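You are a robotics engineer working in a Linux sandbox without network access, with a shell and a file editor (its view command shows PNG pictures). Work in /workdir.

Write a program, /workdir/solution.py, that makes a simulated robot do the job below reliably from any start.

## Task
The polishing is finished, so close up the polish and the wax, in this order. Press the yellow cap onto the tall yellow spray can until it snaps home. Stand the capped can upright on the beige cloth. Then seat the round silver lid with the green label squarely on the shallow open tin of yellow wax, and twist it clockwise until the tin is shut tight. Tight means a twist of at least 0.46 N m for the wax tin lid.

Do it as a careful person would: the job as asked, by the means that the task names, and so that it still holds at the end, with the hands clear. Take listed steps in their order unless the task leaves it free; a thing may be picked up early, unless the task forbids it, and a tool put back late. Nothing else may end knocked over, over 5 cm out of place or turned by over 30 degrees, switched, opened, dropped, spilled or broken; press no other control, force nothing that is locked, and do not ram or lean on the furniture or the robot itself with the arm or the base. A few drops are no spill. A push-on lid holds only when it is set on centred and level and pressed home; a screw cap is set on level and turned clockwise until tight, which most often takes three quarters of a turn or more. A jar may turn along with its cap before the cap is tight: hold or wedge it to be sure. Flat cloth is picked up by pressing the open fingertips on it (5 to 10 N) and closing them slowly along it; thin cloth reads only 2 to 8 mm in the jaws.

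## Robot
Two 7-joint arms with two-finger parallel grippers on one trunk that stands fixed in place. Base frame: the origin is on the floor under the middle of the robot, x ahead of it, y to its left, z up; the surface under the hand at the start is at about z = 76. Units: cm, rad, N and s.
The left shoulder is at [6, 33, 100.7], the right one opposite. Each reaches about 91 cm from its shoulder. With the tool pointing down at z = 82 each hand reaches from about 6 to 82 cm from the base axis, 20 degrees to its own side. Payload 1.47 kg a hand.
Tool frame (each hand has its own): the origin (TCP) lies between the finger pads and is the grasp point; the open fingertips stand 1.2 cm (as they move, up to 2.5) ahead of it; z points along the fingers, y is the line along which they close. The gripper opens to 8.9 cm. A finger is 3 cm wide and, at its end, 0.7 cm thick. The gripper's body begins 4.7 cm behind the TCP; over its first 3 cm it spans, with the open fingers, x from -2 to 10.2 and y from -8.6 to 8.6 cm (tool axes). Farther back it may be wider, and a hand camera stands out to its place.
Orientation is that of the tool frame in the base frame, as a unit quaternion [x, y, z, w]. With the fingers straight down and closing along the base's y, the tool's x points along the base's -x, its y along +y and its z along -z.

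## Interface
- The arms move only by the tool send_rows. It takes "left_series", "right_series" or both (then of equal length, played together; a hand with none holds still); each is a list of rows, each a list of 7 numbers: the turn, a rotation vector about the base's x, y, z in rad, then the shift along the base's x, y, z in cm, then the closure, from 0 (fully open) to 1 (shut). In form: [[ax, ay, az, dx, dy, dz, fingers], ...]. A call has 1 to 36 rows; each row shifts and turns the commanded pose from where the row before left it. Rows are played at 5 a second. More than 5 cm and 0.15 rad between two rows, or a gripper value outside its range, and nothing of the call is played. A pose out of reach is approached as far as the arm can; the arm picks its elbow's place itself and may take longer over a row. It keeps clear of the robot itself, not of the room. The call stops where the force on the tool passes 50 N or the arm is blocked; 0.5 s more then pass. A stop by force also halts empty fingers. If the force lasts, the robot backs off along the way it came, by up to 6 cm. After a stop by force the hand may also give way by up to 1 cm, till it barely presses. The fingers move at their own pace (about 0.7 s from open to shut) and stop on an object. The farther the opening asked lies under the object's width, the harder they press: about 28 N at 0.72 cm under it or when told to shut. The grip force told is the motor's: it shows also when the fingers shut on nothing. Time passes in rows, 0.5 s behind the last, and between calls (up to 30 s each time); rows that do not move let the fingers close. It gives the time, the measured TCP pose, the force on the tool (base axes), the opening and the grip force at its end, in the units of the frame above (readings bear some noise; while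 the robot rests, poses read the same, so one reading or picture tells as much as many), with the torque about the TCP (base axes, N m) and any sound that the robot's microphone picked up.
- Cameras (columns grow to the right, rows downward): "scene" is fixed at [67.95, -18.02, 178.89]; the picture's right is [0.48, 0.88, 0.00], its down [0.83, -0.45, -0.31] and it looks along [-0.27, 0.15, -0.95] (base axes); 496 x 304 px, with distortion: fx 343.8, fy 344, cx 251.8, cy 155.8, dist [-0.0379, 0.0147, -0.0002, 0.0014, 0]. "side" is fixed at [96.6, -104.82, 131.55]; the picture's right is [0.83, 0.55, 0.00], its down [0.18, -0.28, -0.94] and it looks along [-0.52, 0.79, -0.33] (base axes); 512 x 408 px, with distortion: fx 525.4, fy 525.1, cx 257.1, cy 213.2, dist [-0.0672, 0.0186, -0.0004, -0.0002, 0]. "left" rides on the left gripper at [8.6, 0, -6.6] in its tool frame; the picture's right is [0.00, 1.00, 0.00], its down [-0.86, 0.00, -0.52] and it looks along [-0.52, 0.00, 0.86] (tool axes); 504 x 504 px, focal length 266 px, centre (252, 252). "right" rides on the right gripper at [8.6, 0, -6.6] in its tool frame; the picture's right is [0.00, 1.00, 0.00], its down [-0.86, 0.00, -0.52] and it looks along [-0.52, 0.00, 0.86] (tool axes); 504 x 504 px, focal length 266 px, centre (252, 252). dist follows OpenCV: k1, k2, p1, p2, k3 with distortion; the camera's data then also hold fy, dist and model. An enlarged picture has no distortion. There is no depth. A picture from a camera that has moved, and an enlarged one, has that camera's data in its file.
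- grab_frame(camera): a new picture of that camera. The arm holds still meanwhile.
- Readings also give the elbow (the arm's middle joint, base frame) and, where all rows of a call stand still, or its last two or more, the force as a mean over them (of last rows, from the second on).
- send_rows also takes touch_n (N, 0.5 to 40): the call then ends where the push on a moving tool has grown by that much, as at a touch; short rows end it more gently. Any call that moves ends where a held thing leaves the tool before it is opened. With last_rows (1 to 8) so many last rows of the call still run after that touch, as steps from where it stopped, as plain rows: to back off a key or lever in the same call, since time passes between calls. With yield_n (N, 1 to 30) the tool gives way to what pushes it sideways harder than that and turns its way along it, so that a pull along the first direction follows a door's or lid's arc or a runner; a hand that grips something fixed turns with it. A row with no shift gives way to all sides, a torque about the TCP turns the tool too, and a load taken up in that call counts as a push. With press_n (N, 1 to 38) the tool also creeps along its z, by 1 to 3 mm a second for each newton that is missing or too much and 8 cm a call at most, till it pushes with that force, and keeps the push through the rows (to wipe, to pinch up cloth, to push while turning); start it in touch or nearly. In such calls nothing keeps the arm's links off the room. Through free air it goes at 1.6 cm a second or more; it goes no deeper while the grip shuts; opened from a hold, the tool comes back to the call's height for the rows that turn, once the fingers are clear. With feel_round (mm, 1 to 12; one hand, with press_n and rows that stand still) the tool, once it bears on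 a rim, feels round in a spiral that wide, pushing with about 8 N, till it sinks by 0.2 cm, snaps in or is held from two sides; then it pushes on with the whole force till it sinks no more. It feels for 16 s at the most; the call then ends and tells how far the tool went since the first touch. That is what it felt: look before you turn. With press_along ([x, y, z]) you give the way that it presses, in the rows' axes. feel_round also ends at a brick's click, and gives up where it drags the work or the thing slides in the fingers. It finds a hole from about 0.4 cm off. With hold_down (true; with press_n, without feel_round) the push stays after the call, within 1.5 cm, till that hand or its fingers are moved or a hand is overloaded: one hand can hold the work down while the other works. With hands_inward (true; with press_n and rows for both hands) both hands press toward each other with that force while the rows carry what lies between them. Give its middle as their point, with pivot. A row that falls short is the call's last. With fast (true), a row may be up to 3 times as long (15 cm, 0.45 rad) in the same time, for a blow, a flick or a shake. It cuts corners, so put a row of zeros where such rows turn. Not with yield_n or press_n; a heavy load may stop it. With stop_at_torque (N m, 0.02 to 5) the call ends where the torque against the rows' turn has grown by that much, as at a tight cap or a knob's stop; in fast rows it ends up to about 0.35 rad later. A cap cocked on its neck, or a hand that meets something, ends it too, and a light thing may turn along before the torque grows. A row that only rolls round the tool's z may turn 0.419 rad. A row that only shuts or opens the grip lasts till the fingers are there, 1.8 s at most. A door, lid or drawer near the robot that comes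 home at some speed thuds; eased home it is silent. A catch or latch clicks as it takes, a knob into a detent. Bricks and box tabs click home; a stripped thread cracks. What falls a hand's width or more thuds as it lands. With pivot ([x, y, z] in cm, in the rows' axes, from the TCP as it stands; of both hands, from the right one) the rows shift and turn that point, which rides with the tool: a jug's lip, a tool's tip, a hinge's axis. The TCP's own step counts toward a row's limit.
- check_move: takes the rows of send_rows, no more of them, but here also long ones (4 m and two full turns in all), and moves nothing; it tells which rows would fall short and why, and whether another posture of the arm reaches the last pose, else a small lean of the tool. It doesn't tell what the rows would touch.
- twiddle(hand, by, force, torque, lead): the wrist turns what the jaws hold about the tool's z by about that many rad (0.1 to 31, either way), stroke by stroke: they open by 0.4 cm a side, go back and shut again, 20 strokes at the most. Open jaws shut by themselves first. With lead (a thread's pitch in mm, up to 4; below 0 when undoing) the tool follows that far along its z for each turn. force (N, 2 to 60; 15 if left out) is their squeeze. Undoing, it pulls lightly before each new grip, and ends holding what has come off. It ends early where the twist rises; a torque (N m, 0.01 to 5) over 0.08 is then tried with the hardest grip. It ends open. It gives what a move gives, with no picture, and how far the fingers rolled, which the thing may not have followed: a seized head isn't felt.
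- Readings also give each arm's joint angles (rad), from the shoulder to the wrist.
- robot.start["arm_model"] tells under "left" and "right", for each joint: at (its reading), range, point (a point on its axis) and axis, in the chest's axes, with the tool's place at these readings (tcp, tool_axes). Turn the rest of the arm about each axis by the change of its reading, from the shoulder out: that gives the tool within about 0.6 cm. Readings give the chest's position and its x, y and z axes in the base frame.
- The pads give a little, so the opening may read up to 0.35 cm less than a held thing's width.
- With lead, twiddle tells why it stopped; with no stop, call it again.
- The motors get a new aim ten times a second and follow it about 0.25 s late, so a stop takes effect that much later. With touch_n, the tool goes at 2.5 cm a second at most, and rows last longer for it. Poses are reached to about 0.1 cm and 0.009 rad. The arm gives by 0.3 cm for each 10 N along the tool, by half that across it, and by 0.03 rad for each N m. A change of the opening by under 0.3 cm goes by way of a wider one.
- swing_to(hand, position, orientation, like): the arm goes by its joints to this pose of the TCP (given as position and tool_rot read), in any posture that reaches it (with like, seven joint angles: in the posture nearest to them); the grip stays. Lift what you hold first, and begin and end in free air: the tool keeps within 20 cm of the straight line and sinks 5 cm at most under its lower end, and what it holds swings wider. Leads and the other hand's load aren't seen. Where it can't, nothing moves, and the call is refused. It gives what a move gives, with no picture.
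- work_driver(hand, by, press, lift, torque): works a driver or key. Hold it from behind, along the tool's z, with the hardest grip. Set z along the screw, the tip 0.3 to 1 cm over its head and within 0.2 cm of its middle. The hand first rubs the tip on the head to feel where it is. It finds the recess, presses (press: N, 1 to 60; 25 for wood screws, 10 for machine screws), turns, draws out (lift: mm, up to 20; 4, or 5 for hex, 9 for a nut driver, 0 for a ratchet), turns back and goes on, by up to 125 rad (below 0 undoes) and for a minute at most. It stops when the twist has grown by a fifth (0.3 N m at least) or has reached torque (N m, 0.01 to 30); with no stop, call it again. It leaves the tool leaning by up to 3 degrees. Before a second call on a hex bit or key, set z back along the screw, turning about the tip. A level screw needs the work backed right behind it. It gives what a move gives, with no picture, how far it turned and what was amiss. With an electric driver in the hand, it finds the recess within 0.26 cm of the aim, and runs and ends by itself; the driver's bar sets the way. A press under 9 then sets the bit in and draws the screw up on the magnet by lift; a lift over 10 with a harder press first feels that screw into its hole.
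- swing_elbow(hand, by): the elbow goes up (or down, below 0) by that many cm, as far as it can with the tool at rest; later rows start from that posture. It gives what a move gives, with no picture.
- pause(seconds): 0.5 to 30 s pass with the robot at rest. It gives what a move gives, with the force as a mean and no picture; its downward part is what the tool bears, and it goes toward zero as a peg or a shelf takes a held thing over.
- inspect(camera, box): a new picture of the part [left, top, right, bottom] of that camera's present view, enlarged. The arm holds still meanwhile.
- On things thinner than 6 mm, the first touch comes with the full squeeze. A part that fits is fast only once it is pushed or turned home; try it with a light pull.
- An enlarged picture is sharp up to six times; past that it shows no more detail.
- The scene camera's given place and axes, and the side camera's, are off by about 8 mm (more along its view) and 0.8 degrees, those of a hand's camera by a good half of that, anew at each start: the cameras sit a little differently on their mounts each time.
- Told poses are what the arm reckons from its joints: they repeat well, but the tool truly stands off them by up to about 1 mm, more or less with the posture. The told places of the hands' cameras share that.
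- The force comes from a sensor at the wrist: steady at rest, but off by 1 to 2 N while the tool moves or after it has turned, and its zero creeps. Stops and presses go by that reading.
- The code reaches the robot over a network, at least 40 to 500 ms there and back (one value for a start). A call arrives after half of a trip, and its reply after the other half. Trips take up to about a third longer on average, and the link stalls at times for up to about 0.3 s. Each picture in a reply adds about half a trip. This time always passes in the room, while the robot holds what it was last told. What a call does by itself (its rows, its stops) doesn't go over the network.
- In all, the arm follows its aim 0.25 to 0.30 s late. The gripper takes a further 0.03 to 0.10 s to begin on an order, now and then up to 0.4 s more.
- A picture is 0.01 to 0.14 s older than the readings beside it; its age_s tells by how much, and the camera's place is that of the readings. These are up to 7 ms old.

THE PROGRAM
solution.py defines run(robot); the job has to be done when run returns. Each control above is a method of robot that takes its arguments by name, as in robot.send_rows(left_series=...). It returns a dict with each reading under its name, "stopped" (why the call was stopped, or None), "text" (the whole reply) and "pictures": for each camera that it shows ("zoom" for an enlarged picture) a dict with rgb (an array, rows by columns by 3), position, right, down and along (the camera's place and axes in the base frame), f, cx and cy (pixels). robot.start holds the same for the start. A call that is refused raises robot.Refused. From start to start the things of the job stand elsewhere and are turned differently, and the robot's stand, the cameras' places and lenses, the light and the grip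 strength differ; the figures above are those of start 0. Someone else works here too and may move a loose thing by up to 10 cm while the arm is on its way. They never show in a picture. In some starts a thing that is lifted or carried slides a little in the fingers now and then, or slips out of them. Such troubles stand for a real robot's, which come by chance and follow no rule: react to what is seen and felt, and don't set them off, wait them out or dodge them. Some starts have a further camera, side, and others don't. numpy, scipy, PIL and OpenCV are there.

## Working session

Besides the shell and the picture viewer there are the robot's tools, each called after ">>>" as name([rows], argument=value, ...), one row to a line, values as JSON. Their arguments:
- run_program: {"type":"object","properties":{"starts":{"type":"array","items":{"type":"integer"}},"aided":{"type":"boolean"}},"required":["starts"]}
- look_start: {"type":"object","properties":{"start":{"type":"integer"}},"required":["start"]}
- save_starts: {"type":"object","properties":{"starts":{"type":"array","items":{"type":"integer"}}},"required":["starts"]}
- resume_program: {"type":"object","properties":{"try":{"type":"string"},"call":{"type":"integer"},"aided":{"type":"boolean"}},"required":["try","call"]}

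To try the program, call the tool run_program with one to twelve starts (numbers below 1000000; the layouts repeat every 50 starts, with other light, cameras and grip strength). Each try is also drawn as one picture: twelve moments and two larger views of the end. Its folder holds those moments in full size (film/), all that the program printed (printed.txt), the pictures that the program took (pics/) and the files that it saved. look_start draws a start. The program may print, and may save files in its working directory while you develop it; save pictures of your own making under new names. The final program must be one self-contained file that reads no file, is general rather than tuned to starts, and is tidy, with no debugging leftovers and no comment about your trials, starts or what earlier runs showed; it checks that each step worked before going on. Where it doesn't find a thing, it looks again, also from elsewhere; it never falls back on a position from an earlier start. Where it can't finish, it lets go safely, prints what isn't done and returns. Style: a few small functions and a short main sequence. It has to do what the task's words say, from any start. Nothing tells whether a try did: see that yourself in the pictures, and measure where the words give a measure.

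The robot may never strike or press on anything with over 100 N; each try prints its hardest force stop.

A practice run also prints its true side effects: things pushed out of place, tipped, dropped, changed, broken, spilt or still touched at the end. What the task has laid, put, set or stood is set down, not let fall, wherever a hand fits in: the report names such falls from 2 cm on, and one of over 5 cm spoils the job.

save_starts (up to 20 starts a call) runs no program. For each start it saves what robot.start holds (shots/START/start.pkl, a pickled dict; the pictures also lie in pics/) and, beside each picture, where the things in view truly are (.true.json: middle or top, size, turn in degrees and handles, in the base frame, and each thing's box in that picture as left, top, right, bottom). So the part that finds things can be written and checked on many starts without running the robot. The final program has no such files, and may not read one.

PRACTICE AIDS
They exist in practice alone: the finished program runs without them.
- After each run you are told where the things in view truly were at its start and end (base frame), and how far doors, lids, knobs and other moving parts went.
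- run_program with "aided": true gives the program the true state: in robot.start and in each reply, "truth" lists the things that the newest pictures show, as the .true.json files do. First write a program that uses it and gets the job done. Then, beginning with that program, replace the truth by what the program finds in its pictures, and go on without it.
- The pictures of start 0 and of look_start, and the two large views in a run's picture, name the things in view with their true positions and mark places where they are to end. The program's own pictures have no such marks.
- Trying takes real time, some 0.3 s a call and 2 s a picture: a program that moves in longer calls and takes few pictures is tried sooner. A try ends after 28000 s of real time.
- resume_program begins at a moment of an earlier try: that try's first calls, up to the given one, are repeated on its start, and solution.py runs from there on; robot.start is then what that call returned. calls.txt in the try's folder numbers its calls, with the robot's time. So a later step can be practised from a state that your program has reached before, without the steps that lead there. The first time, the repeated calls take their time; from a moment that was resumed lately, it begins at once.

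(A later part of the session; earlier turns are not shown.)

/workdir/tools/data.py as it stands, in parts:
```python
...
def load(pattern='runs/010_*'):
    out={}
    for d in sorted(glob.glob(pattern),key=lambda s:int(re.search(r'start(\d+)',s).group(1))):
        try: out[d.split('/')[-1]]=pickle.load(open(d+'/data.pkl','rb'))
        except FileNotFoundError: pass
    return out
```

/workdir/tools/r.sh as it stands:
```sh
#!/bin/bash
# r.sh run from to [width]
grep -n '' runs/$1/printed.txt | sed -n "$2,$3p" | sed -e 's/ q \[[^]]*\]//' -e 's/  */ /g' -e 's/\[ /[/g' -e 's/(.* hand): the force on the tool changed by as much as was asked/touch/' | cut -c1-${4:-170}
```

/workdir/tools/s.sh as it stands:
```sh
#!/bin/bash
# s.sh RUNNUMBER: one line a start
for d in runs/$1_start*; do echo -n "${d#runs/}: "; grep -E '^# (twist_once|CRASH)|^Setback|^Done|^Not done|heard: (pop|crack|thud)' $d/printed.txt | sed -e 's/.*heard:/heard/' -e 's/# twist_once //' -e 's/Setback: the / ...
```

>>> run_program(starts=[82,83,84,85,86,100,101,102,103,104,105,106], aided=true)

```text
start 82: the program ran to its end; ended at 456 s after 248 calls; force stops 0; side effects: none; picture: runs/038_start82/film.png
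truly, at the start (base frame, cm): furniture polish can middle [37.1, 34.3, 85.7], turned -74.0 degrees; polishing cloth middle [61.6, -32.0, 76.8], its own corners [[55.5, -19.0, 76.1], [63.4, -34.1, 76.1], [65.8, -44.9, 76.1], [75.4, -30.9, 76.1]], 70% lying open; wax tin middle [47.3, -8.4, 77.1], turned -139.0 degrees; wax tin lid middle [45.0, 3.0, 83.5], turned -90.0 degrees; lid middle [41.0, -25.0, 78.6], turned -90.0 degrees; maple test block middle [45.0, 3.0, 79.5], turned -90.0 degrees; bench brush middle [61.8, 21.9, 78.3], turned -90.0 degrees; cross screwdriver middle [59.5, -3.0, 77.5], turned -86.0 degrees
truly, at the end (base frame, cm): furniture polish can middle [62.6, -32.7, 85.9], turned -74.0 degrees; polishing cloth middle [61.6, -32.0, 76.5], its own corners [[55.7, -18.9, 76.1], [63.1, -34.2, 76.0], [65.9, -44.9, 76.1], [75.4, -30.8, 76.3]], 70% lying open; wax tin middle [47.5, -8.5, 77.1], turned -145.0 degrees; lid middle [62.5, -32.5, 95.1], turned -98.0 degrees; wax tin lid middle [47.5, -8.5, 78.1], turned 157.0 degrees
truly, parts that move: tools drawer slides from 0 (shut) to 400 (open) mm: 0 at the start, 0 to 0 on the way, 0 at the end; first tuning key turns from 0 (shut) to 360 (open) degrees: 0 at the start, 0 to 0 on the way, 0 at the end; third tuning key turns from 0 (shut) to 360 (open) degrees: 0 at the start, 0 to 0 on the way, 0 at the end; fourth tuning key turns from 0 (shut) to 360 (open) degrees: -0 at the start, -0 to -0 on the way, -0 at the end; fifth tuning key turns from 0 (shut) to 360 (open) degrees: 0 at the start, 0 to 0 on the way, 0 at the end; second tuning key turns from 0 (shut) to 360 (open) degrees: 0 at the start, 0 to 0 on the way, 0 at the end

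start 83: the program ran to its end; ended at 418 s after 227 calls; force stops 0; side effects: none; picture: runs/038_start83/film.png
truly, at the start (base frame, cm): furniture polish can middle [32.1, 25.1, 85.7], turned -98.0 degrees; polishing cloth middle [56.6, -32.0, 76.8], its own corners [[50.6, -19.0, 76.1], [58.4, -34.1, 76.1], [60.9, -44.9, 76.1], [70.4, -30.9, 76.1]], 70% lying open; wax tin middle [29.7, -14.7, 77.1], turned 73.0 degrees; wax tin lid middle [40.0, 3.0, 83.5], turned -90.0 degrees; maple test block middle [40.0, 3.0, 79.5], turned -90.0 degrees; lid middle [36.0, -25.0, 78.6], turned -90.0 degrees; bench brush middle [56.8, 21.9, 78.3], turned -90.0 degrees; cross screwdriver middle [54.5, -3.0, 77.5], turned -86.0 degrees; guitar neck middle [58.9, -55.7, 78.7], turned -90.0 degrees; guitar end jack plug middle [70.0, -27.9, 76.7], turned 179.0 degrees; spare pickup middle [60.5, 2.0, 76.8], turned -90.0 degrees; penlight battery middle [64.0, -11.5, 78.5], turned -90.0 degrees; pencil middle [64.5, 20.5, 76.4], turned -81.0 degrees
truly, at the end (base frame, cm): furniture polish can middle [58.0, -32.7, 85.9], turned -98.0 degrees; polishing cloth middle [56.6, -32.0, 76.5], its own corners [[50.6, -18.9, 76.1], [58.1, -34.1, 76.0], [60.9, -44.9, 76.1], [70.4, -30.8, 76.3]], 70% lying open; wax tin middle [30.1, -14.6, 77.1], turned 64.0 degrees; lid middle [58.0, -32.5, 95.1], turned -91.0 degrees; wax tin lid middle [30.1, -14.6, 78.1], turned 166.0 degrees
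truly, parts that move: third tuning key turns from 0 (shut) to 360 (open) degrees: 0 at the start, 0 to 0 on the way, 0 at the end; first tuning key turns from 0 (shut) to 360 (open) degrees: 0 at the start, 0 to 0 on the way, 0 at the end; second tuning key turns from 0 (shut) to 360 (open) degrees: 0 at the start, 0 to 0 on the way, 0 at the end; fourth tuning key turns from 0 (shut) to 360 (open) degrees: -0 at the start, -0 to -0 on the way, -0 at the end; fifth tuning key turns from 0 (shut) to 360 (open) degrees: 0 at the start, 0 to 0 on the way, 0 at the end

start 84: the program ran to its end; ended at 630 s after 325 calls; force stops 0; side effects: none; picture: runs/038_start84/film.png
truly, at the start (base frame, cm): furniture polish can middle [55.6, 39.7, 85.7], turned -129.0 degrees; polishing cloth middle [66.6, -32.0, 76.8], its own corners [[60.5, -19.0, 76.1], [68.4, -34.1, 76.1], [70.8, -44.9, 76.1], [80.4, -30.9, 76.1]], 70% lying open; wax tin middle [44.7, -14.4, 77.1], turned -80.0 degrees; wax tin lid middle [50.0, 3.0, 83.5], turned -90.0 degrees; lid middle [46.0, -25.0, 78.6], turned -90.0 degrees; maple test block middle [50.0, 3.0, 79.5], turned -90.0 degrees
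truly, at the end (base frame, cm): furniture polish can middle [68.0, -32.9, 85.9], turned -134.0 degrees; polishing cloth middle [66.6, -32.0, 76.6], its own corners [[60.6, -18.9, 76.1], [68.2, -34.2, 76.0], [70.9, -44.9, 76.1], [80.4, -30.8, 76.3]], 70% lying open; wax tin middle [44.5, -13.2, 77.1], turned -134.0 degrees; lid middle [68.0, -32.7, 95.1], turned -84.0 degrees; wax tin lid middle [44.5, -13.2, 78.1], turned 51.0 degrees
truly, parts that move: third tuning key turns from 0 (shut) to 360 (open) degrees: 0 at the start, 0 to 0 on the way, 0 at the end; fourth tuning key turns from 0 (shut) to 360 (open) degrees: -0 at the start, -0 to -0 on the way, -0 at the end; first tuning key turns from 0 (shut) to 360 (open) degrees: 0 at the start, 0 to 0 on the way, 0 at the end; second tuning key turns from 0 (shut) to 360 (open) degrees: 0 at the start, 0 to 0 on the way, 0 at the end; fifth tuning key turns from 0 (shut) to 360 (open) degrees: 0 at the start, 0 to 0 on the way, 0 at the end; sixth tuning key turns from 0 (shut) to 360 (open) degrees: -0 at the start, -0 to -0 on the way, -0 at the end

start 85: the program ran to its end; ended at 575 s after 261 calls; force stops 0; side effects: none; picture: runs/038_start85/film.png
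truly, at the start (base frame, cm): furniture polish can middle [43.7, 31.7, 85.7], turned -52.0 degrees; polishing cloth middle [56.6, -32.0, 76.8], its own corners [[50.5, -19.0, 76.1], [58.4, -34.1, 76.1], [60.8, -44.9, 76.1], [70.4, -30.9, 76.1]], 70% lying open; wax tin middle [39.7, -6.0, 77.1], turned -2.0 degrees; wax tin lid middle [40.0, 3.0, 83.5], turned -90.0 degrees; lid middle [36.0, -25.0, 78.6], turned -90.0 degrees; maple test block middle [40.0, 3.0, 79.5], turned -90.0 degrees; cross screwdriver middle [54.5, -3.0, 77.5], turned -86.0 degrees
truly, at the end (base frame, cm): furniture polish can middle [57.5, -32.4, 85.9], turned -52.0 degrees; polishing cloth middle [56.7, -32.0, 76.5], its own corners [[50.6, -18.9, 76.1], [58.1, -34.2, 76.0], [60.9, -44.9, 76.1], [70.4, -30.9, 76.2]], 69% lying open; wax tin middle [40.2, -6.0, 77.1], turned -13.0 degrees; lid middle [57.4, -32.2, 95.1], turned -90.0 degrees; wax tin lid middle [40.2, -6.0, 78.1], turned 132.0 degrees
truly, parts that move: first tuning key turns from 0 (shut) to 360 (open) degrees: 0 at the start, 0 to 0 on the way, 0 at the end; second tuning key turns from 0 (shut) to 360 (open) degrees: 0 at the start, 0 to 0 on the way, 0 at the end; third tuning key turns from 0 (shut) to 360 (open) degrees: 0 at the start, 0 to 0 on the way, 0 at the end; fourth tuning key turns from 0 (shut) to 360 (open) degrees: -0 at the start, -0 to -0 on the way, -0 at the end; fifth tuning key turns from 0 (shut) to 360 (open) degrees: 0 at the start, 0 to 0 on the way, 0 at the end; sixth tuning key turns from 0 (shut) to 360 (open) degrees: -0 at the start, -0 to -0 on the way, -0 at the end

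start 86: the program ran to its end; ended at 539 s after 265 calls; force stops 1, the hardest at 50 N; side effects: none; picture: runs/038_start86/film.png
truly, at the start (base frame, cm): furniture polish can middle [39.4, 14.7, 85.7], turned -179.0 degrees; polishing cloth middle [66.6, -27.0, 76.8], its own corners [[60.5, -14.0, 76.1], [68.4, -29.1, 76.1], [70.8, -39.9, 76.1], [80.4, -25.9, 76.1]], 70% lying open; wax tin middle [46.1, -8.1, 77.1], turned -61.0 degrees; wax tin lid middle [50.0, 8.0, 83.5], turned -90.0 degrees; maple test block middle [50.0, 8.0, 79.5], turned -90.0 degrees; lid middle [46.0, -20.0, 78.6], turned -90.0 degrees; cross screwdriver middle [64.5, 2.0, 77.5], turned -86.0 degrees
truly, at the end (base frame, cm): furniture polish can middle [67.6, -26.6, 85.9], turned -172.0 degrees; polishing cloth middle [66.7, -27.0, 76.6], its own corners [[60.6, -13.9, 76.1], [68.1, -29.2, 76.0], [70.9, -40.0, 76.1], [80.4, -25.9, 76.1]], 70% lying open; wax tin middle [47.3, -6.6, 77.1], turned -162.0 degrees; lid middle [67.6, -26.4, 95.1], turned -83.0 degrees; wax tin lid middle [47.3, -6.6, 78.1], turned 49.0 degrees
truly, parts that move: first tuning key turns from 0 (shut) to 360 (open) degrees: 0 at the start, 0 to 0 on the way, 0 at the end; second tuning key turns from 0 (shut) to 360 (open) degrees: 0 at the start, 0 to 0 on the way, 0 at the end; third tuning key turns from 0 (shut) to 360 (open) degrees: 0 at the start, 0 to 0 on the way, 0 at the end; fourth tuning key turns from 0 (shut) to 360 (open) degrees: -0 at the start, -0 to -0 on the way, -0 at the end

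start 100: the program ran to its end; ended at 457 s after 250 calls; force stops 0; side effects: none; picture: runs/038_start100/film.png
truly, at the start (base frame, cm): furniture polish can middle [41.1, 25.5, 85.7], turned 59.0 degrees; polishing cloth middle [61.6, -32.0, 76.8], its own corners [[55.5, -19.0, 76.1], [63.4, -34.1, 76.1], [65.8, -44.9, 76.1], [75.4, -30.9, 76.1]], 70% lying open; wax tin middle [42.7, -7.7, 77.1], turned 123.0 degrees; wax tin lid middle [45.0, 3.0, 83.5], turned -90.0 degrees; maple test block middle [45.0, 3.0, 79.5], turned -90.0 degrees; lid middle [41.0, -25.0, 78.6], turned -90.0 degrees; bench brush middle [61.8, 21.9, 78.3], turned -90.0 degrees
truly, at the end (base frame, cm): furniture polish can middle [62.5, -31.7, 85.9], turned 60.0 degrees; polishing cloth middle [61.7, -32.0, 76.6], its own corners [[55.6, -18.9, 76.1], [63.2, -34.2, 76.0], [65.9, -45.0, 76.1], [75.4, -30.9, 76.1]], 70% lying open; wax tin middle [43.0, -7.5, 77.1], turned 119.0 degrees; lid middle [62.5, -31.4, 95.1], turned -89.0 degrees; wax tin lid middle [43.0, -7.5, 78.1], turned 136.0 degrees
truly, parts that move: first tuning key turns from 0 (shut) to 360 (open) degrees: 0 at the start, 0 to 0 on the way, 0 at the end; second tuning key turns from 0 (shut) to 360 (open) degrees: 0 at the start, 0 to 0 on the way, 0 at the end; third tuning key turns from 0 (shut) to 360 (open) degrees: 0 at the start, 0 to 0 on the way, 0 at the end; fourth tuning key turns from 0 (shut) to 360 (open) degrees: -0 at the start, -0 to -0 on the way, -0 at the end; fifth tuning key turns from 0 (shut) to 360 (open) degrees: 0 at the start, 0 to 0 on the way, 0 at the end

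start 101: the program ran to its end; ended at 1292 s after 636 calls; force stops 39, the hardest at 58 N; side effects: none; picture: runs/038_start101/film.png
truly, at the start (base frame, cm): furniture polish can middle [46.3, 43.7, 85.7], turned 28.0 degrees; polishing cloth middle [56.6, -27.0, 76.8], its own corners [[50.5, -14.0, 76.1], [58.4, -29.1, 76.1], [60.8, -39.9, 76.1], [70.4, -25.9, 76.1]], 70% lying open; wax tin middle [31.1, 8.7, 77.1], turned -85.0 degrees; wax tin lid middle [40.0, 8.0, 83.5], turned -90.0 degrees; maple test block middle [40.0, 8.0, 79.5], turned -90.0 degrees; lid middle [36.0, -20.0, 78.6], turned -90.0 degrees; cross screwdriver middle [54.5, 2.0, 77.5], turned -86.0 degrees; penlight battery middle [64.0, -6.5, 78.5], turned -90.0 degrees; spare pickup middle [60.5, 7.0, 76.8], turned -90.0 degrees; bench brush middle [56.8, 26.9, 78.3], turned -90.0 degrees
truly, at the end (base frame, cm): furniture polish can middle [58.6, -27.8, 85.9], turned 28.0 degrees; polishing cloth middle [56.6, -27.0, 76.6], its own corners [[50.6, -13.9, 76.1], [58.1, -29.2, 76.0], [60.9, -39.9, 76.1], [70.4, -25.9, 76.3]], 70% lying open; wax tin middle [32.9, 9.2, 77.1], turned -93.0 degrees; lid middle [58.5, -27.5, 95.3], turned -89.0 degrees; guitar neck middle [58.9, -50.7, 78.7], turned -90.0 degrees; bench brush middle [56.8, 26.9, 78.3], turned -90.0 degrees
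truly, parts that move: second tuning key turns from 0 (shut) to 360 (open) degrees: 0 at the start, 0 to 0 on the way, 0 at the end; third tuning key turns from 0 (shut) to 360 (open) degrees: 0 at the start, 0 to 0 on the way, 0 at the end; first tuning key turns from 0 (shut) to 360 (open) degrees: 0 at the start, 0 to 0 on the way, 0 at the end; fourth tuning key turns from 0 (shut) to 360 (open) degrees: -0 at the start, -0 to -0 on the way, -0 at the end; fifth tuning key turns from 0 (shut) to 360 (open) degrees: 0 at the start, 0 to 0 on the way, 0 at the end

start 102: the program ran to its end; ended at 563 s after 249 calls; force stops 0; side effects: none; picture: runs/038_start102/film.png
truly, at the start (base frame, cm): furniture polish can middle [30.5, 28.6, 85.7], turned 83.0 degrees; polishing cloth middle [56.6, -27.0, 76.8], its own corners [[50.6, -14.0, 76.1], [58.4, -29.1, 76.1], [60.9, -39.9, 76.1], [70.4, -25.9, 76.1]], 70% lying open; wax tin middle [45.8, -8.4, 77.1], turned 94.0 degrees; wax tin lid middle [40.0, 8.0, 83.5], turned -90.0 degrees; maple test block middle [40.0, 8.0, 79.5], turned -90.0 degrees; lid middle [36.0, -20.0, 78.6], turned -90.0 degrees; bench brush middle [56.8, 26.9, 78.3], turned -90.0 degrees; guitar neck middle [58.9, -50.7, 78.7], turned -90.0 degrees; cross screwdriver middle [54.5, 2.0, 77.5], turned -86.0 degrees; pencil middle [64.5, 25.5, 76.4], turned -81.0 degrees; spare pickup middle [60.5, 7.0, 76.8], turned -90.0 degrees; guitar end jack plug middle [70.0, -22.9, 76.7], turned 179.0 degrees
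truly, at the end (base frame, cm): furniture polish can middle [57.6, -27.5, 85.9], turned 83.0 degrees; polishing cloth middle [56.7, -27.0, 76.6], its own corners [[50.6, -13.9, 76.1], [58.2, -29.1, 76.0], [60.9, -39.9, 76.1], [70.4, -25.8, 76.2]], 70% lying open; wax tin middle [46.0, -8.4, 77.1], turned 88.0 degrees; lid middle [57.5, -27.3, 95.1], turned -84.0 degrees; wax tin lid middle [46.0, -8.4, 78.1], turned 156.0 degrees; guitar neck middle [58.9, -50.7, 78.7], turned -90.0 degrees; bench brush middle [56.8, 26.9, 78.3], turned -90.0 degrees
truly, parts that move: first tuning key turns from 0 (shut) to 360 (open) degrees: 0 at the start, 0 to 0 on the way, 0 at the end; second tuning key turns from 0 (shut) to 360 (open) degrees: 0 at the start, 0 to 0 on the way, 0 at the end; third tuning key turns from 0 (shut) to 360 (open) degrees: 0 at the start, 0 to 0 on the way, 0 at the end; fourth tuning key turns from 0 (shut) to 360 (open) degrees: -0 at the start, -0 to -0 on the way, -0 at the end

start 103: the program ran to its end; ended at 634 s after 335 calls; force stops 0; side effects: none; picture: runs/038_start103/film.png
truly, at the start (base frame, cm): furniture polish can middle [46.1, 43.3, 85.7], turned 76.0 degrees; polishing cloth middle [61.6, -22.0, 76.8], its own corners [[55.5, -9.0, 76.1], [63.4, -24.1, 76.1], [65.9, -34.9, 76.1], [75.4, -20.9, 76.1]], 70% lying open; wax tin middle [35.9, 1.3, 77.1], turned -46.0 degrees; wax tin lid middle [45.0, 13.0, 83.5], turned -90.0 degrees; bench brush middle [61.8, 31.9, 78.3], turned -90.0 degrees; lid middle [41.0, -15.0, 78.6], turned -90.0 degrees; maple test block middle [45.0, 13.0, 79.5], turned -90.0 degrees; pencil middle [69.5, 30.5, 76.4], turned -81.0 degrees
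truly, at the end (base frame, cm): furniture polish can middle [62.5, -22.3, 85.9], turned 82.0 degrees; polishing cloth middle [61.7, -22.0, 76.6], its own corners [[55.6, -8.9, 76.1], [63.2, -24.1, 76.0], [65.9, -34.9, 76.1], [75.4, -20.9, 76.1]], 70% lying open; wax tin middle [36.3, 1.4, 77.1], turned -57.0 degrees; lid middle [62.4, -22.2, 95.1], turned 14.0 degrees; guitar neck middle [63.9, -45.7, 78.7], turned -90.0 degrees
truly, parts that move: first tuning key turns from 0 (shut) to 360 (open) degrees: 0 at the start, 0 to 0 on the way, 0 at the end; second tuning key turns from 0 (shut) to 360 (open) degrees: 0 at the start, 0 to 0 on the way, 0 at the end; third tuning key turns from 0 (shut) to 360 (open) degrees: 0 at the start, 0 to 0 on the way, 0 at the end; fourth tuning key turns from 0 (shut) to 360 (open) degrees: -0 at the start, -0 to -0 on the way, -0 at the end; fifth tuning key turns from 0 (shut) to 360 (open) degrees: 0 at the start, 0 to 0 on the way, 0 at the end

start 104: the program ran to its end; ended at 480 s after 263 calls; force stops 0; side effects: none; picture: runs/038_start104/film.png
truly, at the start (base frame, cm): furniture polish can middle [45.4, 28.2, 85.7], turned 175.0 degrees; polishing cloth middle [66.6, -22.0, 76.8], its own corners [[60.5, -9.0, 76.1], [68.4, -24.1, 76.1], [70.9, -34.9, 76.1], [80.4, -20.9, 76.1]], 70% lying open; wax tin middle [47.1, -25.4, 77.1], turned 86.0 degrees; lid middle [46.0, -15.0, 78.6], turned -90.0 degrees; wax tin lid middle [50.0, 13.0, 83.5], turned -90.0 degrees; maple test block middle [50.0, 13.0, 79.5], turned -90.0 degrees
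truly, at the end (base frame, cm): furniture polish can middle [68.0, -22.8, 85.9], turned 172.0 degrees; polishing cloth middle [66.6, -22.0, 76.6], its own corners [[60.6, -8.9, 76.1], [68.1, -24.2, 76.0], [70.9, -34.9, 76.1], [80.4, -20.8, 76.3]], 70% lying open; wax tin middle [47.9, -25.8, 77.1], turned 79.0 degrees; wax tin lid middle [47.9, -25.8, 78.1], turned 161.0 degrees; lid middle [68.0, -22.6, 95.1], turned -87.0 degrees
truly, parts that move: second tuning key turns from 0 (shut) to 360 (open) degrees: 0 at the start, 0 to 0 on the way, 0 at the end; third tuning key turns from 0 (shut) to 360 (open) degrees: 0 at the start, 0 to 0 on the way, 0 at the end; fourth tuning key turns from 0 (shut) to 360 (open) degrees: -0 at the start, -0 to -0 on the way, -0 at the end; fifth tuning key turns from 0 (shut) to 360 (open) degrees: 0 at the start, 0 to 0 on the way, 0 at the end; first tuning key turns from 0 (shut) to 360 (open) degrees: 0 at the start, 0 to 0 on the way, 0 at the end; sixth tuning key turns from 0 (shut) to 360 (open) degrees: -0 at the start, -0 to -0 on the way, -0 at the end; guitar volume knob turns from 0 (shut) to 270 (open) degrees: 270 at the start, 270 to 270 on the way, 270 at the end

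start 105: the program ran to its end; ended at 614 s after 280 calls; force stops 0; side effects: none; picture: runs/038_start105/film.png
truly, at the start (base frame, cm): furniture polish can middle [43.7, 41.3, 85.7], turned -37.0 degrees; polishing cloth middle [61.6, -27.0, 76.8], its own corners [[55.5, -14.0, 76.1], [63.4, -29.1, 76.1], [65.8, -39.9, 76.1], [75.4, -25.9, 76.1]], 70% lying open; wax tin middle [51.2, -1.7, 77.1], turned -87.0 degrees; wax tin lid middle [45.0, 8.0, 83.5], turned -90.0 degrees; maple test block middle [45.0, 8.0, 79.5], turned -90.0 degrees; lid middle [41.0, -20.0, 78.6], turned -90.0 degrees
truly, at the end (base frame, cm): furniture polish can middle [63.1, -27.8, 85.9], turned 129.0 degrees; polishing cloth middle [61.6, -27.0, 76.6], its own corners [[55.6, -13.9, 76.1], [63.2, -29.1, 76.0], [65.9, -39.9, 76.1], [75.4, -25.8, 76.3]], 70% lying open; wax tin middle [51.4, -1.6, 77.1], turned -99.0 degrees; lid middle [63.0, -27.6, 95.1], turned -90.0 degrees
truly, parts that move: hardware drawer slides from 0 (shut) to 400 (open) mm: 0 at the start, 0 to 0 on the way, 0 at the end; first tuning key turns from 0 (shut) to 360 (open) degrees: 0 at the start, 0 to 0 on the way, 0 at the end; second tuning key turns from 0 (shut) to 360 (open) degrees: 0 at the start, 0 to 0 on the way, 0 at the end; third tuning key turns from 0 (shut) to 360 (open) degrees: 0 at the start, 0 to 0 on the way, 0 at the end; fourth tuning key turns from 0 (shut) to 360 (open) degrees: -0 at the start, -0 to -0 on the way, -0 at the end; fifth tuning key turns from 0 (shut) to 360 (open) degrees: 0 at the start, 0 to 0 on the way, 0 at the end

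start 106: the program ran to its end; ended at 573 s after 306 calls; force stops 0; side effects: none; picture: runs/038_start106/film.png
truly, at the start (base frame, cm): furniture polish can middle [38.7, 38.1, 85.7], turned -30.0 degrees; polishing cloth middle [56.6, -22.0, 76.8], its own corners [[50.5, -9.0, 76.1], [58.4, -24.1, 76.1], [60.9, -34.9, 76.1], [70.4, -20.9, 76.1]], 70% lying open; wax tin middle [44.6, 2.1, 77.1], turned -89.0 degrees; wax tin lid middle [40.0, 13.0, 83.5], turned -90.0 degrees; lid middle [36.0, -15.0, 78.6], turned -90.0 degrees; maple test block middle [40.0, 13.0, 79.5], turned -90.0 degrees; bench brush middle [56.8, 31.9, 78.3], turned -90.0 degrees; cross screwdriver middle [54.5, 7.0, 77.5], turned -86.0 degrees; spare pickup middle [60.5, 12.0, 76.8], turned -90.0 degrees; penlight battery middle [64.0, -1.5, 78.5], turned -90.0 degrees; pencil middle [64.5, 30.5, 76.4], turned -81.0 degrees
truly, at the end (base frame, cm): furniture polish can middle [57.5, -22.2, 85.9], turned -29.0 degrees; polishing cloth middle [56.7, -22.0, 76.6], its own corners [[50.6, -8.9, 76.1], [58.2, -24.1, 76.0], [60.9, -34.9, 76.1], [70.4, -20.9, 76.1]], 70% lying open; wax tin middle [44.9, 2.1, 77.1], turned -97.0 degrees; lid middle [57.4, -22.0, 95.1], turned -89.0 degrees; guitar neck middle [58.9, -45.7, 78.7], turned -90.0 degrees; bench brush middle [56.8, 31.9, 78.3], turned -90.0 degrees
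truly, parts that move: first tuning key turns from 0 (shut) to 360 (open) degrees: 0 at the start, 0 to 0 on the way, 0 at the end; third tuning key turns from 0 (shut) to 360 (open) degrees: 0 at the start, 0 to 0 on the way, 0 at the end; second tuning key turns from 0 (shut) to 360 (open) degrees: 0 at the start, 0 to 0 on the way, 0 at the end; fourth tuning key turns from 0 (shut) to 360 (open) degrees: -0 at the start, -0 to -0 on the way, -0 at the end
```

```bash
cd /workdir; bash tools/s.sh 038; grep -c -E "leant on|was blocked" runs/038*/printed.txt | grep -v ':0'
```

```text
038_start100: 0.16;0.74;Done.;
038_start101: !tin lid slid in the fingers;9 0.00;-0.01;!lid does not get tight;2 0.00;-0.02;-0.08;5 0.00;-0.03;!lid does not get tight;2 0.00;-0.02;2 0.00;-0.00;-0.08;-0.01;2 0.00;!lid does not get tight;5 0.00;-0.01;0.00;-0.01;-0.04;0.11;!lid does not get tight;0.39;0.79;Done.;
038_start102: 0.38;0.73;Done.;
038_start103: !spray can slipped out of the fingers;!yellow cap slipped out of the fingers;0.31;0.74;Done.;
038_start104: 0.09;0.14;0.52;0.84;Done.;
038_start105: !spray can slipped out of the fingers;0.11;0.68;Done.;
038_start106: !tin lid slid in the fingers;0.26;0.73;Done.;
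038_start82: 0.46;0.65;Done.;
038_start83: 0.14;0.81;Done.;
038_start84: !capped can slid in the fingers;0.06;0.10;0.06;0.23;0.80;Done.;
038_start85: 0.09;0.39;0.80;Done.;
038_start86: 0.00;2 0.10;0.11;0.21;0.83;Done.;
runs/038_start104/printed.txt:6
```

```bash
cd /workdir && n=$(grep -n "press_n=36" runs/038_start101/printed.txt | head -1 | cut -d: -f1); bash tools/r.sh 038_start101 $((n-14)) $((n+26)) 210; echo; n=$(grep -n "press_n=36" runs/038_start86/printed.txt | head -1 | cut -d: -f1); bash tools/r.sh 038_start86 $((n-7)) $((n+20)) 210
```

```text
203: r 520.9 [34.09 0.85 102.3 1.92 -0.34 0. ] f [0.3 -0.1 -0.1] t [0.01 0.03 0.02] w 0.0 20.9 touch_n=8
204: l 522.5 [32.99 49.99 110.01 0.7 -0.01 -0. ] f [-0.3 -0.2 -0.1] t [0.04 -0.03 0.02] w 0.0 21.5
205: l 529.1 [28.22 16.83 106.5 -1.22 -0.34 0. ] f [-0.1 0.3 0.3] t [-0.04 0. 0.01] w 0.0 20.4
206: l 531.8 [28.21 16.84 102.32 -1.22 -0.34 -0. ] f [0. -0.1 -0.3] t [0. -0.01 0. ] w 0.0 21.1 touch_n=8
207: r 534.2 [33.02 3.67 87.92 1.92 -0.34 0. ] f [0. -0.1 -0.2] t [0.01 0.01 0. ] w 0.0 21.3
208: l 534.2 [29.23 14.01 88. -1.22 -0.34 -0. ] f [-0.5 0.2 0. ] t [-0.01 -0.08 0.03] w 0.0 20.7
209:# move_fingertips 0.05 tin -87.0 lid 145.0
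210:# spot p81 True [0.61, 0.61] tin lid [31.13 8.82 78.18] tilt 0.0 ERR [-0.07 0.02 -0.02] true tilt 0
211: r 536.7 [32.31 5.8 81.96 1.92 -0.34 0. ] f [0.2 0.2 0.1] t [-0.03 0.01 0.02] w 0.0 21.2
212: l 536.7 [30.01 11.79 82. -1.22 -0.34 -0. ] f [-0.2 0.1 0. ] t [0.01 -0.02 0.01] w 0.0 21.4
213:# move_fingertips 0.04 tin -87.0 lid 145.0
214: r 538.2 [32.32 5.79 82. 1.92 -0.34 0. ] f [0.1 0.3 0. ] t [-0.04 0. 0.01] w 0.0 21.5
215: l 538.2 [30. 11.77 82.04 -1.22 -0.34 -0. ] f [-0.3 0. -0.2] t [-0.01 -0.04 0.02] w 0.0 20.8
216:# move_fingertips 0.05 tin -87.0 lid 145.0
217: r 539.9 [32.48 5.84 81.52 1.92 -0.34 -0. ] f [0.1 -0.8 1.6] t [-0.07 0.02 0.01] w 0.0 20.5 press_n=36 stopped in row 5 (left hand): the force on the tool passed its limit at 58 N (the readings are from aft
218: l 539.9 [30.22 11.82 81.49 -1.22 -0.34 0. ] f [-0.6 1. 2.6] t [0.05 -0.01 0.01] w 0.0 20.5 press_n=36 stopped in row 5 (left hand): the force on the tool passed its limit at 58 N (the readings are from aft
219: r 542.5 [32.18 5.83 83.87 1.92 -0.34 -0. ] f [-0.1 0. 0.2] t [-0.02 -0.02 0. ] w 0.0 21.5
220: l 542.5 [30.04 11.83 83.85 -1.22 -0.34 0. ] f [-0.1 -0.1 -0.2] t [0.01 -0.01 0. ] w 0.0 20.9
221:# move_fingertips 0.00 tin -87.0 lid 144.0
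222: r 545.0 [33.04 3.63 88.04 1.93 -0.34 0. ] f [0.2 0.2 -0.1] t [-0.03 0.02 0.01] w 0.0 20.8
223: l 545.0 [29.27 14.02 87.92 -1.22 -0.34 -0.01] f [-0.4 0. -0.1] t [0. -0.07 0.01] w 0.0 20.9
224:# move_fingertips 0.05 tin -87.0 lid 144.0
225:# twist_once 0.00
226:# spot p82 True [0.61, 0.61] tin lid [31.14 8.81 78.18] tilt 0.0 ERR [-0.06 0.01 -0.02] true tilt 0
227: r 547.7 [32.25 5.72 82.03 1.92 -0.34 0. ] f [0.2 0.4 -0.1] t [-0.06 0.02 0.01] w 0.0 21.0
228: l 547.7 [30.1 11.78 81.97 -1.22 -0.34 -0. ] f [-0.4 0.4 -0.4] t [-0.07 -0.06 0.02] w 0.0 21.2
229:# move_fingertips 0.05 tin -87.0 lid 144.0
230: r 549.2 [32.25 5.74 82.04 1.93 -0.34 0. ] f [0.4 0.2 0. ] t [-0.03 0.05 0.02] w 0.0 20.9
231: l 549.2 [30.1 11.79 81.98 -1.22 -0.34 -0. ] f [-0.1 0. -0.4] t [-0.02 -0.03 0.01] w 0.0 21.9
232:# move_fingertips 0.05 tin -87.0 lid 144.0
233: r 550.9 [32.41 5.71 81.52 1.93 -0.34 -0. ] f [-0.3 -1.6 2.6] t [-0.03 -0.05 -0.02] w 0.0 19.8 press_n=36 stopped in row 5 (left hand): the force on the tool passed its limit at 56 N (the readings are from 
234: l 550.9 [30.24 11.76 81.48 -1.22 -0.33 0. ] f [-3.2 -0.1 6.4] t [0.01 0.09 0.02] w 0.0 19.9 press_n=36 stopped in row 5 (left hand): the force on the tool passed its limit at 56 N (the readings are from af
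235: r 553.5 [32.21 5.86 83.91 1.93 -0.34 -0. ] f [-0.1 0.2 -0.1] t [-0.03 -0.01 0. ] w 0.0 21.4
236: l 553.5 [30.01 11.82 83.79 -1.22 -0.34 -0.01] f [-0.2 -0.2 -0.4] t [0.02 -0.05 0.01] w 0.0 21.3
237:# move_fingertips 0.02 tin -87.0 lid 143.0
238: r 556.0 [33.08 3.7 87.87 1.93 -0.34 -0.01] f [-0.5 0. 0.1] t [-0.01 -0.09 -0.02] w 0.0 20.6
239: l 556.0 [29.29 14.08 88.02 -1.22 -0.34 0.01] f [0.1 -0.2 -0.3] t [0.02 0. 0. ] w 0.0 21.4
240:# move_fingertips -0.05 tin -87.0 lid 143.0
241:# twist_once 0.00
242:# spot p83 True [0.61, 0.63] tin lid [31.17 8.8 78.18] tilt 0.0 ERR [-0.13 -0.1 -0.02] true tilt 0
243: r 558.5 [32.21 5.78 81.98 1.92 -0.34 0. ] f [0.1 0.4 0. ] t [-0.07 0.01 0.01] w 0.0 21.2

144:# spot p60 True [0.52, 0.72] tin lid [46.44 -7.8 78.53] tilt 3.9 ERR [0.04 -0. 0.03] true tilt 4
145: r 376.0 [47.54 -10.84 82.58 1.92 -0.34 0. ] f [-0.1 0.1 -0.3] t [0.01 -0.01 -0.01] w 0.0 16.6
146: l 376.0 [45.34 -4.84 82.65 -1.22 -0.34 0. ] f [0.3 -0.1 0. ] t [0.01 0.04 -0.01] w 0.0 18.6
147:# move_fingertips -0.03 tin -152.0 lid -128.0
148: r 377.4 [47.56 -10.83 82.63 1.92 -0.34 0. ] f [0.1 0.4 -0.2] t [-0.04 0.02 0.01] w 0.0 17.4
149: l 377.4 [45.31 -4.82 82.7 -1.22 -0.34 0. ] f [0.1 0. -0.2] t [-0.02 0.01 -0.01] w 0.0 18.3
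150:# move_fingertips 0.00 tin -152.0 lid -128.0
151: r 379.8 [47.89 -10.65 81.62 1.92 -0.34 -0.01] f [-2.3 -0.4 4.6] t [-0.02 0.11 -0.01] w 0.0 17.0 press_n=36 stopped in row 9 (right hand): the force on the tool passed its limit at 50 N (the readings are fr
152: l 379.8 [45.56 -4.85 81.6 -1.22 -0.34 0.01] f [-1.8 1.7 4.6] t [0.1 0.09 0. ] w 0.0 17.2 press_n=36 stopped in row 9 (right hand): the force on the tool passed its limit at 50 N (the readings are from afte
153: r 382.4 [47.6 -10.84 84.45 1.92 -0.34 -0. ] f [0.1 0. -0.3] t [0.02 0.02 0. ] w 0.0 17.5
154: l 382.4 [45.38 -4.79 84.54 -1.22 -0.34 -0. ] f [0.1 0.2 -0.2] t [-0.04 0.01 0. ] w 0.0 18.5
155:# move_fingertips -0.00 tin -152.0 lid -126.0
156: r 384.9 [48.29 -13.04 88.64 1.92 -0.34 -0. ] f [0. 0.5 -0.1] t [-0.06 0. 0. ] w 0.0 17.2
157: l 384.9 [44.62 -2.63 88.43 -1.22 -0.34 -0. ] f [0.1 -0.1 -0.2] t [0. 0. 0.] w 0.0 18.1
158:# move_fingertips 0.01 tin -152.0 lid -126.0
159:# twist_once 0.00
160:# spot p61 True [0.52, 0.61] tin lid [46.81 -7.71 78.75] tilt 3.9 ERR [0.21 -0.11 0.45] true tilt 0
161: r 387.6 [47.9 -10.77 82.64 1.92 -0.34 -0. ] f [0.2 0.2 -0.2] t [0. 0.01 0. ] w 0.0 17.8
162: l 387.6 [45.68 -4.66 82.68 -1.23 -0.34 -0. ] f [0. -0.2 -0.1] t [0.02 0. 0.01] w 0.0 18.4
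163:# move_fingertips 0.02 tin -152.0 lid -126.0
164: r 389.0 [47.88 -10.78 82.6 1.92 -0.34 -0. ] f [0. 0.4 -0.3] t [-0.04 0. 0. ] w 0.0 16.8
165: l 389.0 [45.68 -4.65 82.7 -1.23 -0.34 0. ] f [-0.1 0. 0. ] t [0. -0.03 0.01] w 0.0 18.0
166:# move_fingertips 0.02 tin -152.0 lid -126.0
167: r 391.8 [48.12 -10.73 81.53 1.92 -0.34 -0.01] f [-10.8 -5.2 35. ] t [-0.32 0.24 -0.03] w 0.0 16.7 press_n=36
168: l 391.8 [45.78 -4.83 81.53 -1.23 -0.34 0.01] f [-10.9 9.5 34.7] t [0.46 0.38 0.08] w 0.0 17.1 press_n=36
169:# move_fingertips -0.13 tin -152.0 lid -125.0
170: r 393.4 [47.98 -10.86 81.54 1.82 -0.34 -0.01] f [-6.1 -4.2 35.3] t [-0.34 0.08 -0.05] w 0.0 16.6 press_n=36
171: l 393.4 [46.09 -4.77 81.52 -1.32 -0.34 0. ] f [-10.7 6.6 34.7] t [0.36 0.3 0.07] w 0.0 16.9 press_n=36
```

View /workdir/runs/038_start101/film.png

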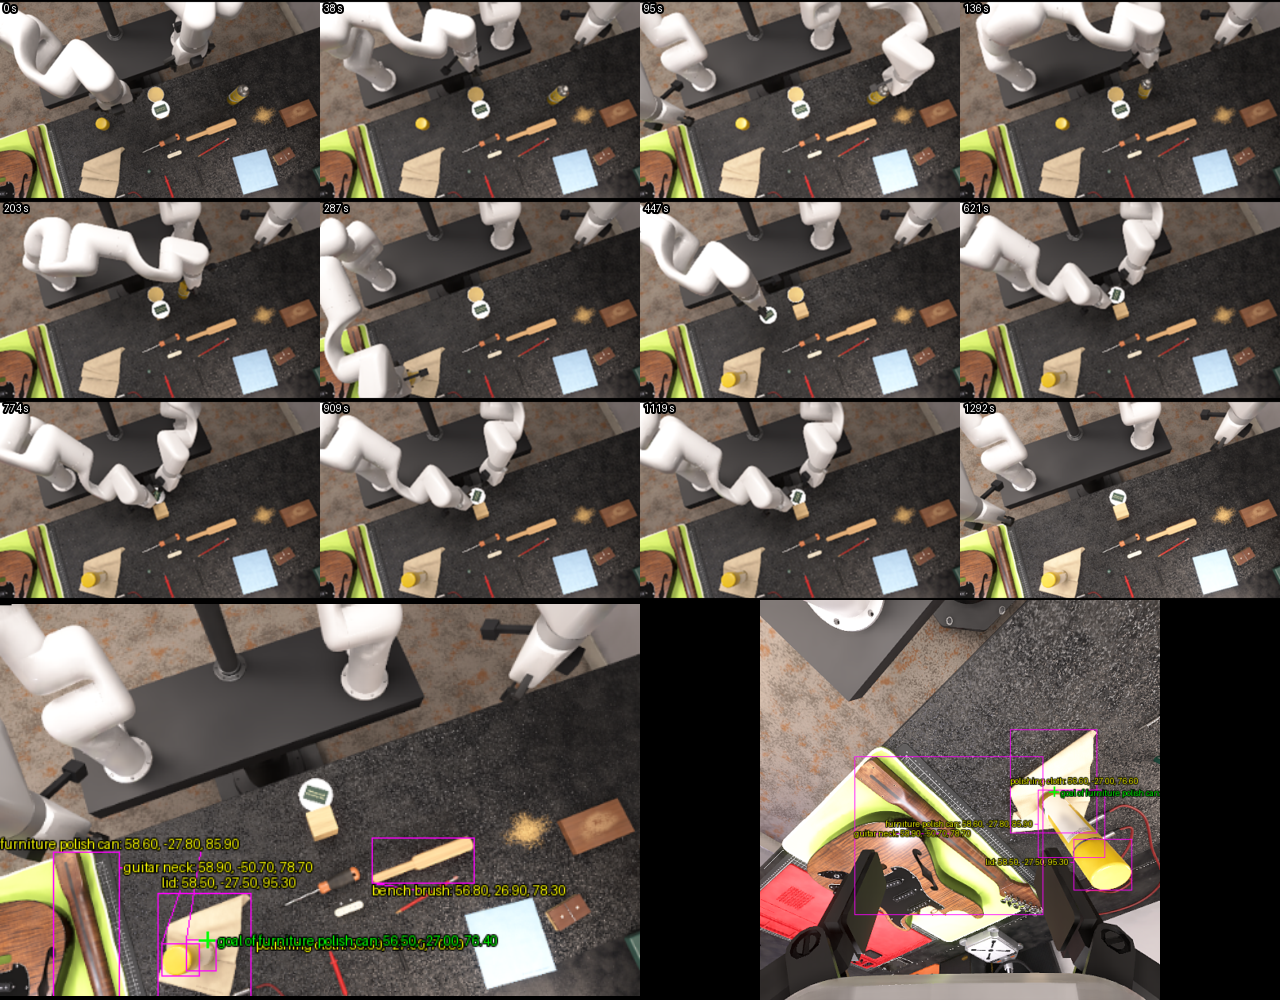

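```bash
cd /workdir && for d in runs/0{23,29,35,38}_*; do grep -A12 "press_n=7" $d/printed.txt | grep "# examine.*tin lid" | sed -e 's/.*tin lid \[ *[-0-9.]* *[-0-9.]* *//' -e 's/ERR.*true//' ; done | sort | awk '{printf "%s; ", $0}'; echo; grep -B1 -A1 "press_n=27" runs/038_start101/printed.txt | sed -e 's/ q \[[^]]*\]//' | cut -c1-200;  grep -A2 -B1 "press_n=7" runs/038_start86/printed.txt | sed -e 's/ q \[[^]]*\]//' | cut -c1-200; for d in runs/0{23,29,35,38}_*; do grep "press_n=7" $d/printed.txt | sed -e 's/\[ */[/g' | awk '{printf "%s ", $5}'; echo -n "| "; done; grep -n -E " (51[0-9]|50[0-9])\.[0-9] s" runs/038_start101/calls.txt; python3 - <<'E'
import pickle
for r in ('038_start101','038_start86'):
    D=pickle.load(open(f'runs/{r}/data.pkl','rb'))
    print([d['mount'].round(5).tolist() for d in D if d['hand']=='right'][-1])
E
```

```text
77.98] tilt 0.0  tilt 0; 78.02] tilt 0.0  tilt 0; 78.03] tilt 0.0  tilt 0; 78.04] tilt 0.0  tilt 0; 78.04] tilt 0.0  tilt 0; 78.04] tilt 0.0  tilt 0; 78.04] tilt 0.0  tilt 0; 78.05] tilt 0.0  tilt 0; 78.06] tilt 0.0  tilt 0; 78.06] tilt 0.0  tilt 0; 78.06] tilt 0.0  tilt 0; 78.06] tilt 0.0  tilt 0; 78.06] tilt 0.0  tilt 0; 78.07] tilt 0.0  tilt 0; 78.07] tilt 0.0  tilt 0; 78.07] tilt 0.0  tilt 0; 78.07] tilt 0.0  tilt 0; 78.07] tilt 0.0  tilt 0; 78.08] tilt 0.0  tilt 0; 78.08] tilt 0.0  tilt 0; 78.08] tilt 0.0  tilt 0; 78.08] tilt 0.0  tilt 0; 78.08] tilt 0.0  tilt 0; 78.09] tilt 0.0  tilt 0; 78.09] tilt 0.0  tilt 0; 78.09] tilt 0.0  tilt 0; 78.09] tilt 0.0  tilt 0; 78.1 ] tilt 0.0  tilt 0; 78.1 ] tilt 0.0  tilt 0; 78.1 ] tilt 0.0  tilt 0; 78.1 ] tilt 0.0  tilt 0; 78.1 ] tilt 0.0  tilt 0; 78.1 ] tilt 0.0  tilt 0; 78.1 ] tilt 0.0  tilt 0; 78.11] tilt 0.0  tilt 0; 78.12] tilt 0.0  tilt 0; 78.13] tilt 0.0  tilt 0; 78.13] tilt 0.0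  tilt 0; 78.14] tilt 0.0  tilt 0; 78.14] tilt 0.0  tilt 0; 78.14] tilt 0.0  tilt 0; 78.19] tilt 0.0  tilt 0; 78.21] tilt 0.0  tilt 0; 78.22] tilt 0.0  tilt 0; 78.42] tilt 10.4 [-0.14 -0.11  0.98]  tilt 11; 78.47] tilt 3.9  tilt 4; 78.56] tilt 4.7  tilt 5; 
   r 216.9 [ 34.94  20.63 100.15  -1.57  -0.06   0.01] f [-0.2 -0.5  0.5] t [0.01 0.   0.  ] w 0.0 19.7 touch_n=3 stopped in row 20 (right hand): the force on the tool changed by as much as was asked
   r 221.3 [ 35.02  20.81 100.09  -1.57  -0.02   0.02] f [-1.9 -3.9 27.3] t [0.15 0.   0.01] w 0.0 20.4 press_n=27
   r 225.6 [ 34.92  20.48 100.4   -1.57  -0.06   0.01] f [-0.2  0.2 -0.3] t [-0.04 -0.02 -0.01] w 0.0 19.3
   r 322.6 [46.38 -8.1  78.48 -0.21 -0.01  0.  ] f [-0.2  0.   0. ] t [-0.02 -0.05  0.01] w 8.36 18.2 touch_n=3 stopped in row 27 (right hand): the force on the tool changed by as much as was asked
   r 324.7 [46.44 -8.06 78.43 -0.21 -0.01  0.01] f [-0.9 -0.4  7. ] t [-0.18  0.01  0.  ] w 8.32 21.6 press_n=7
   r 330.5 [46.15 -8.   77.98 -2.51  0.   -0.01] f [-1.8  0.8  4.5] t [0.22 0.05 0.04] w 8.29 21.0 press_n=7
   r 332.2 [46.16 -7.96 77.98 -2.51  0.   -0.01] f [-0.6 -0.5  0. ] t [ 0.07 -0.09 -0.02] w 8.88 0.3
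   r 335.6 [ 46.19  -8.12 106.32  -2.51  -0.    -0.  ] f [-0.2 -0.1 -0.4] t [ 0.01 -0.01 -0.02] w 8.88 0.1
78.56 78.1 | 78.36 78.15 | 78.3 78.09 | 79.5 79.34 | 78.51 78.37 | 78.29 78.12 | 79. 78.86 | 79.29 79.14 | 78.5 78.37 | | 78.51 78.13 | 78.25 78.09 | 79.24 79.1 | 78.53 78.12 | 78.34 78.21 | 78.34 78.2 | 79.58 79.25 | 78.44 77.74 78.86 78.13 | 78.53 78.33 | 78.26 78.07 | 78.14 77.94 | | 78.39 78.23 | 77.99 77.74 | 78.21 78.03 | 78.57 78.15 | 78.33 78.15 | 78.25 78.1 | 78.33 78.18 | 78.47 78.01 | 78.42 78.22 | 78.33 78.13 | 78.46 78.3 | 78.36 78.18 | 78.26 77.67 | 78.53 77.49 | 78.35 78.2 | 79.26 79.12 | 78.06 77.88 | 78.23 78.11 | 78.37 78.23 | 77.95 77.68 | 79.28 79.13 | 78.13 77.99 | 78.09 77.76 | 78.58 77.49 | 78.35 78.22 | 78.43 77.98 | 236:236 500.6 s swing_to
237:237 500.9 s grab_frame
238:238 502.9 s swing_to
239:239 503.1 s inspect
240:240 506.1 s send_rows
241:241 506.4 s inspect
242:242 509.6 s send_rows
243:243 510.0 s inspect
244:244 513.1 s send_rows
245:245 513.4 s inspect
246:246 515.3 s send_rows
247:247 516.6 s send_rows
248:248 518.2 s swing_to
[-0.05403, -0.63052, -0.76429, -0.00642, 0.00684, 0.0085]
[0.21573, 0.22121, -0.09152, 0.00525, 0.00989, -0.00028]
```

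```bash
cd /workdir && for r in 038_start101 029_start69; do grep -B3 -A1 "snap" runs/$r/printed.txt | sed -e 's/ q \[[^]]*\]//' | cut -c1-170; echo; done; n=$(grep -n "press_n=36" runs/038_start100/printed.txt | head -1 | cut -d: -f1); bash tools/r.sh 038_start100 $((n-3)) $((n+12)) 150
```

```text
# spot p34 True [0.94, 0.55] spray can [34.97 21.85 85.75] tilt 0.0 ERR [-0.03  0.05  0.05] true tilt 0
   r 197.0 [ 34.86  21.91 102.52  -1.57   0.    -0.  ] f [-0.2 -0.1 -0.5] t [ 0.03 -0.04  0.01] w 5.68 25.7
   r 203.2 [34.98 21.93 95.17 -1.57  0.   -0.  ] f [0.2 0.  0.6] t [-0.03  0.   -0.01] w 5.68 26.2 touch_n=4 stopped in row 27 (right hand): the force on the tool changed
   r 204.7 [34.87 21.97 95.16 -1.57  0.   -0.  ] f [-0.2  0.2  0.2] t [-0.04 -0.02 -0.01] w 8.87 0.1 heard: snap
   r 208.5 [ 34.91  21.72 102.53  -1.57  -0.    -0.  ] f [ 0.  -0.2 -0.5] t [ 0.02  0.   -0.02] w 8.87 0.0 touch_n=8

# spot p27 True [1.06, 0.53] spray can [49.91 12.41 85.75] tilt 0.0 ERR [0.01 0.01 0.05] true tilt 0
   r 117.5 [ 49.87  12.44 102.5   -1.57   0.    -0.  ] f [-0.1  0.2 -0.4] t [-0.03 -0.01 -0.01] w 5.67 27.5
   r 123.3 [49.88 12.41 95.28 -1.57  0.   -0.  ] f [ 0.2 -0.2  0.7] t [0.01 0.01 0.01] w 5.67 27.7 touch_n=4 stopped in row 26 (right hand): the force on the tool changed
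   r 124.6 [49.88 12.41 95.28 -1.57  0.   -0.  ] f [-0.3  0.   0.1] t [ 0.   -0.05  0.01] w 8.88 0.1 heard: snap
   r 128.2 [ 49.85  12.49 102.47  -1.57  -0.     0.  ] f [ 0.3  0.1 -0.2] t [-0.01  0.05  0.01] w 8.88 0.0 touch_n=8

175: r 385.8 [43.82 -10.82 81.98 1.92 -0.33 -0. ] f [-0.1 0.1 -0.4] t [0.01 -0.01 -0.01] w 0.0 22.6
176: l 385.8 [41.56 -4.68 82. -1.22 -0.34 0. ] f [0. -0.2 0. ] t [0.02 0. 0. ] w 0.0 19.4
177:# move_fingertips -0.01 tin 123.0 lid -162.0
178: r 388.4 [44.12 -10.75 81.41 1.92 -0.34 -0.01] f [-11.1 -5.5 36.2] t [-0.31 0.15 -0.07] w 0.0 22.1 press_n=36
179: l 388.4 [41.62 -4.81 81.43 -1.22 -0.35 0.01] f [-11.1 9.1 35.1] t [0.45 0.37 0.07] w 0.0 22.3 press_n=36
180:# move_fingertips -0.19 tin 123.0 lid -159.0
181: r 389.8 [43.89 -10.87 81.4 1.82 -0.33 -0.01] f [-5.2 -5.4 37.3] t [-0.39 0.05 -0.06] w 0.0 21.7 press_n=36
182: l 389.8 [41.98 -4.77 81.4 -1.33 -0.34 0. ] f [-9.6 6.7 34.2] t [0.4 0.28 0.07] w 0.0 21.4 press_n=36
183:# move_fingertips 0.02 tin 123.0 lid -164.0
184: r 391.2 [43.44 -10.99 81.39 1.72 -0.34 -0. ] f [-0.3 -7. 35.1] t [-0.37 -0.06 -0.08] w 0.0 22.0 press_n=36
185: l 391.2 [42.47 -4.66 81.38 -1.42 -0.34 0.01] f [-7.8 6.1 36.5] t [0.4 0.19 0. ] w 0.0 21.6 press_n=36
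186:# move_fingertips 0.08 tin 123.0 lid -173.0
187: r 392.6 [43.04 -11. 81.39 1.62 -0.34 -0.01] f [2.7 -7.9 36.3] t [-0.47 -0.08 -0.03] w 0.0 22.0 press_n=36
188: l 392.6 [42.82 -4.58 81.37 -1.52 -0.35 0.01] f [-2.6 2.8 35.6] t [0.29 0.03 -0.02] w 0.0 22.2 press_n=36
189:# move_fingertips 0.10 tin 123.0 lid -179.0
190: r 394.0 [42.66 -10.93 81.37 1.52 -0.34 -0. ] f [5.2 -8.7 34.8] t [-0.38 -0.15 -0.05] w 0.0 22.3 press_n=36
```

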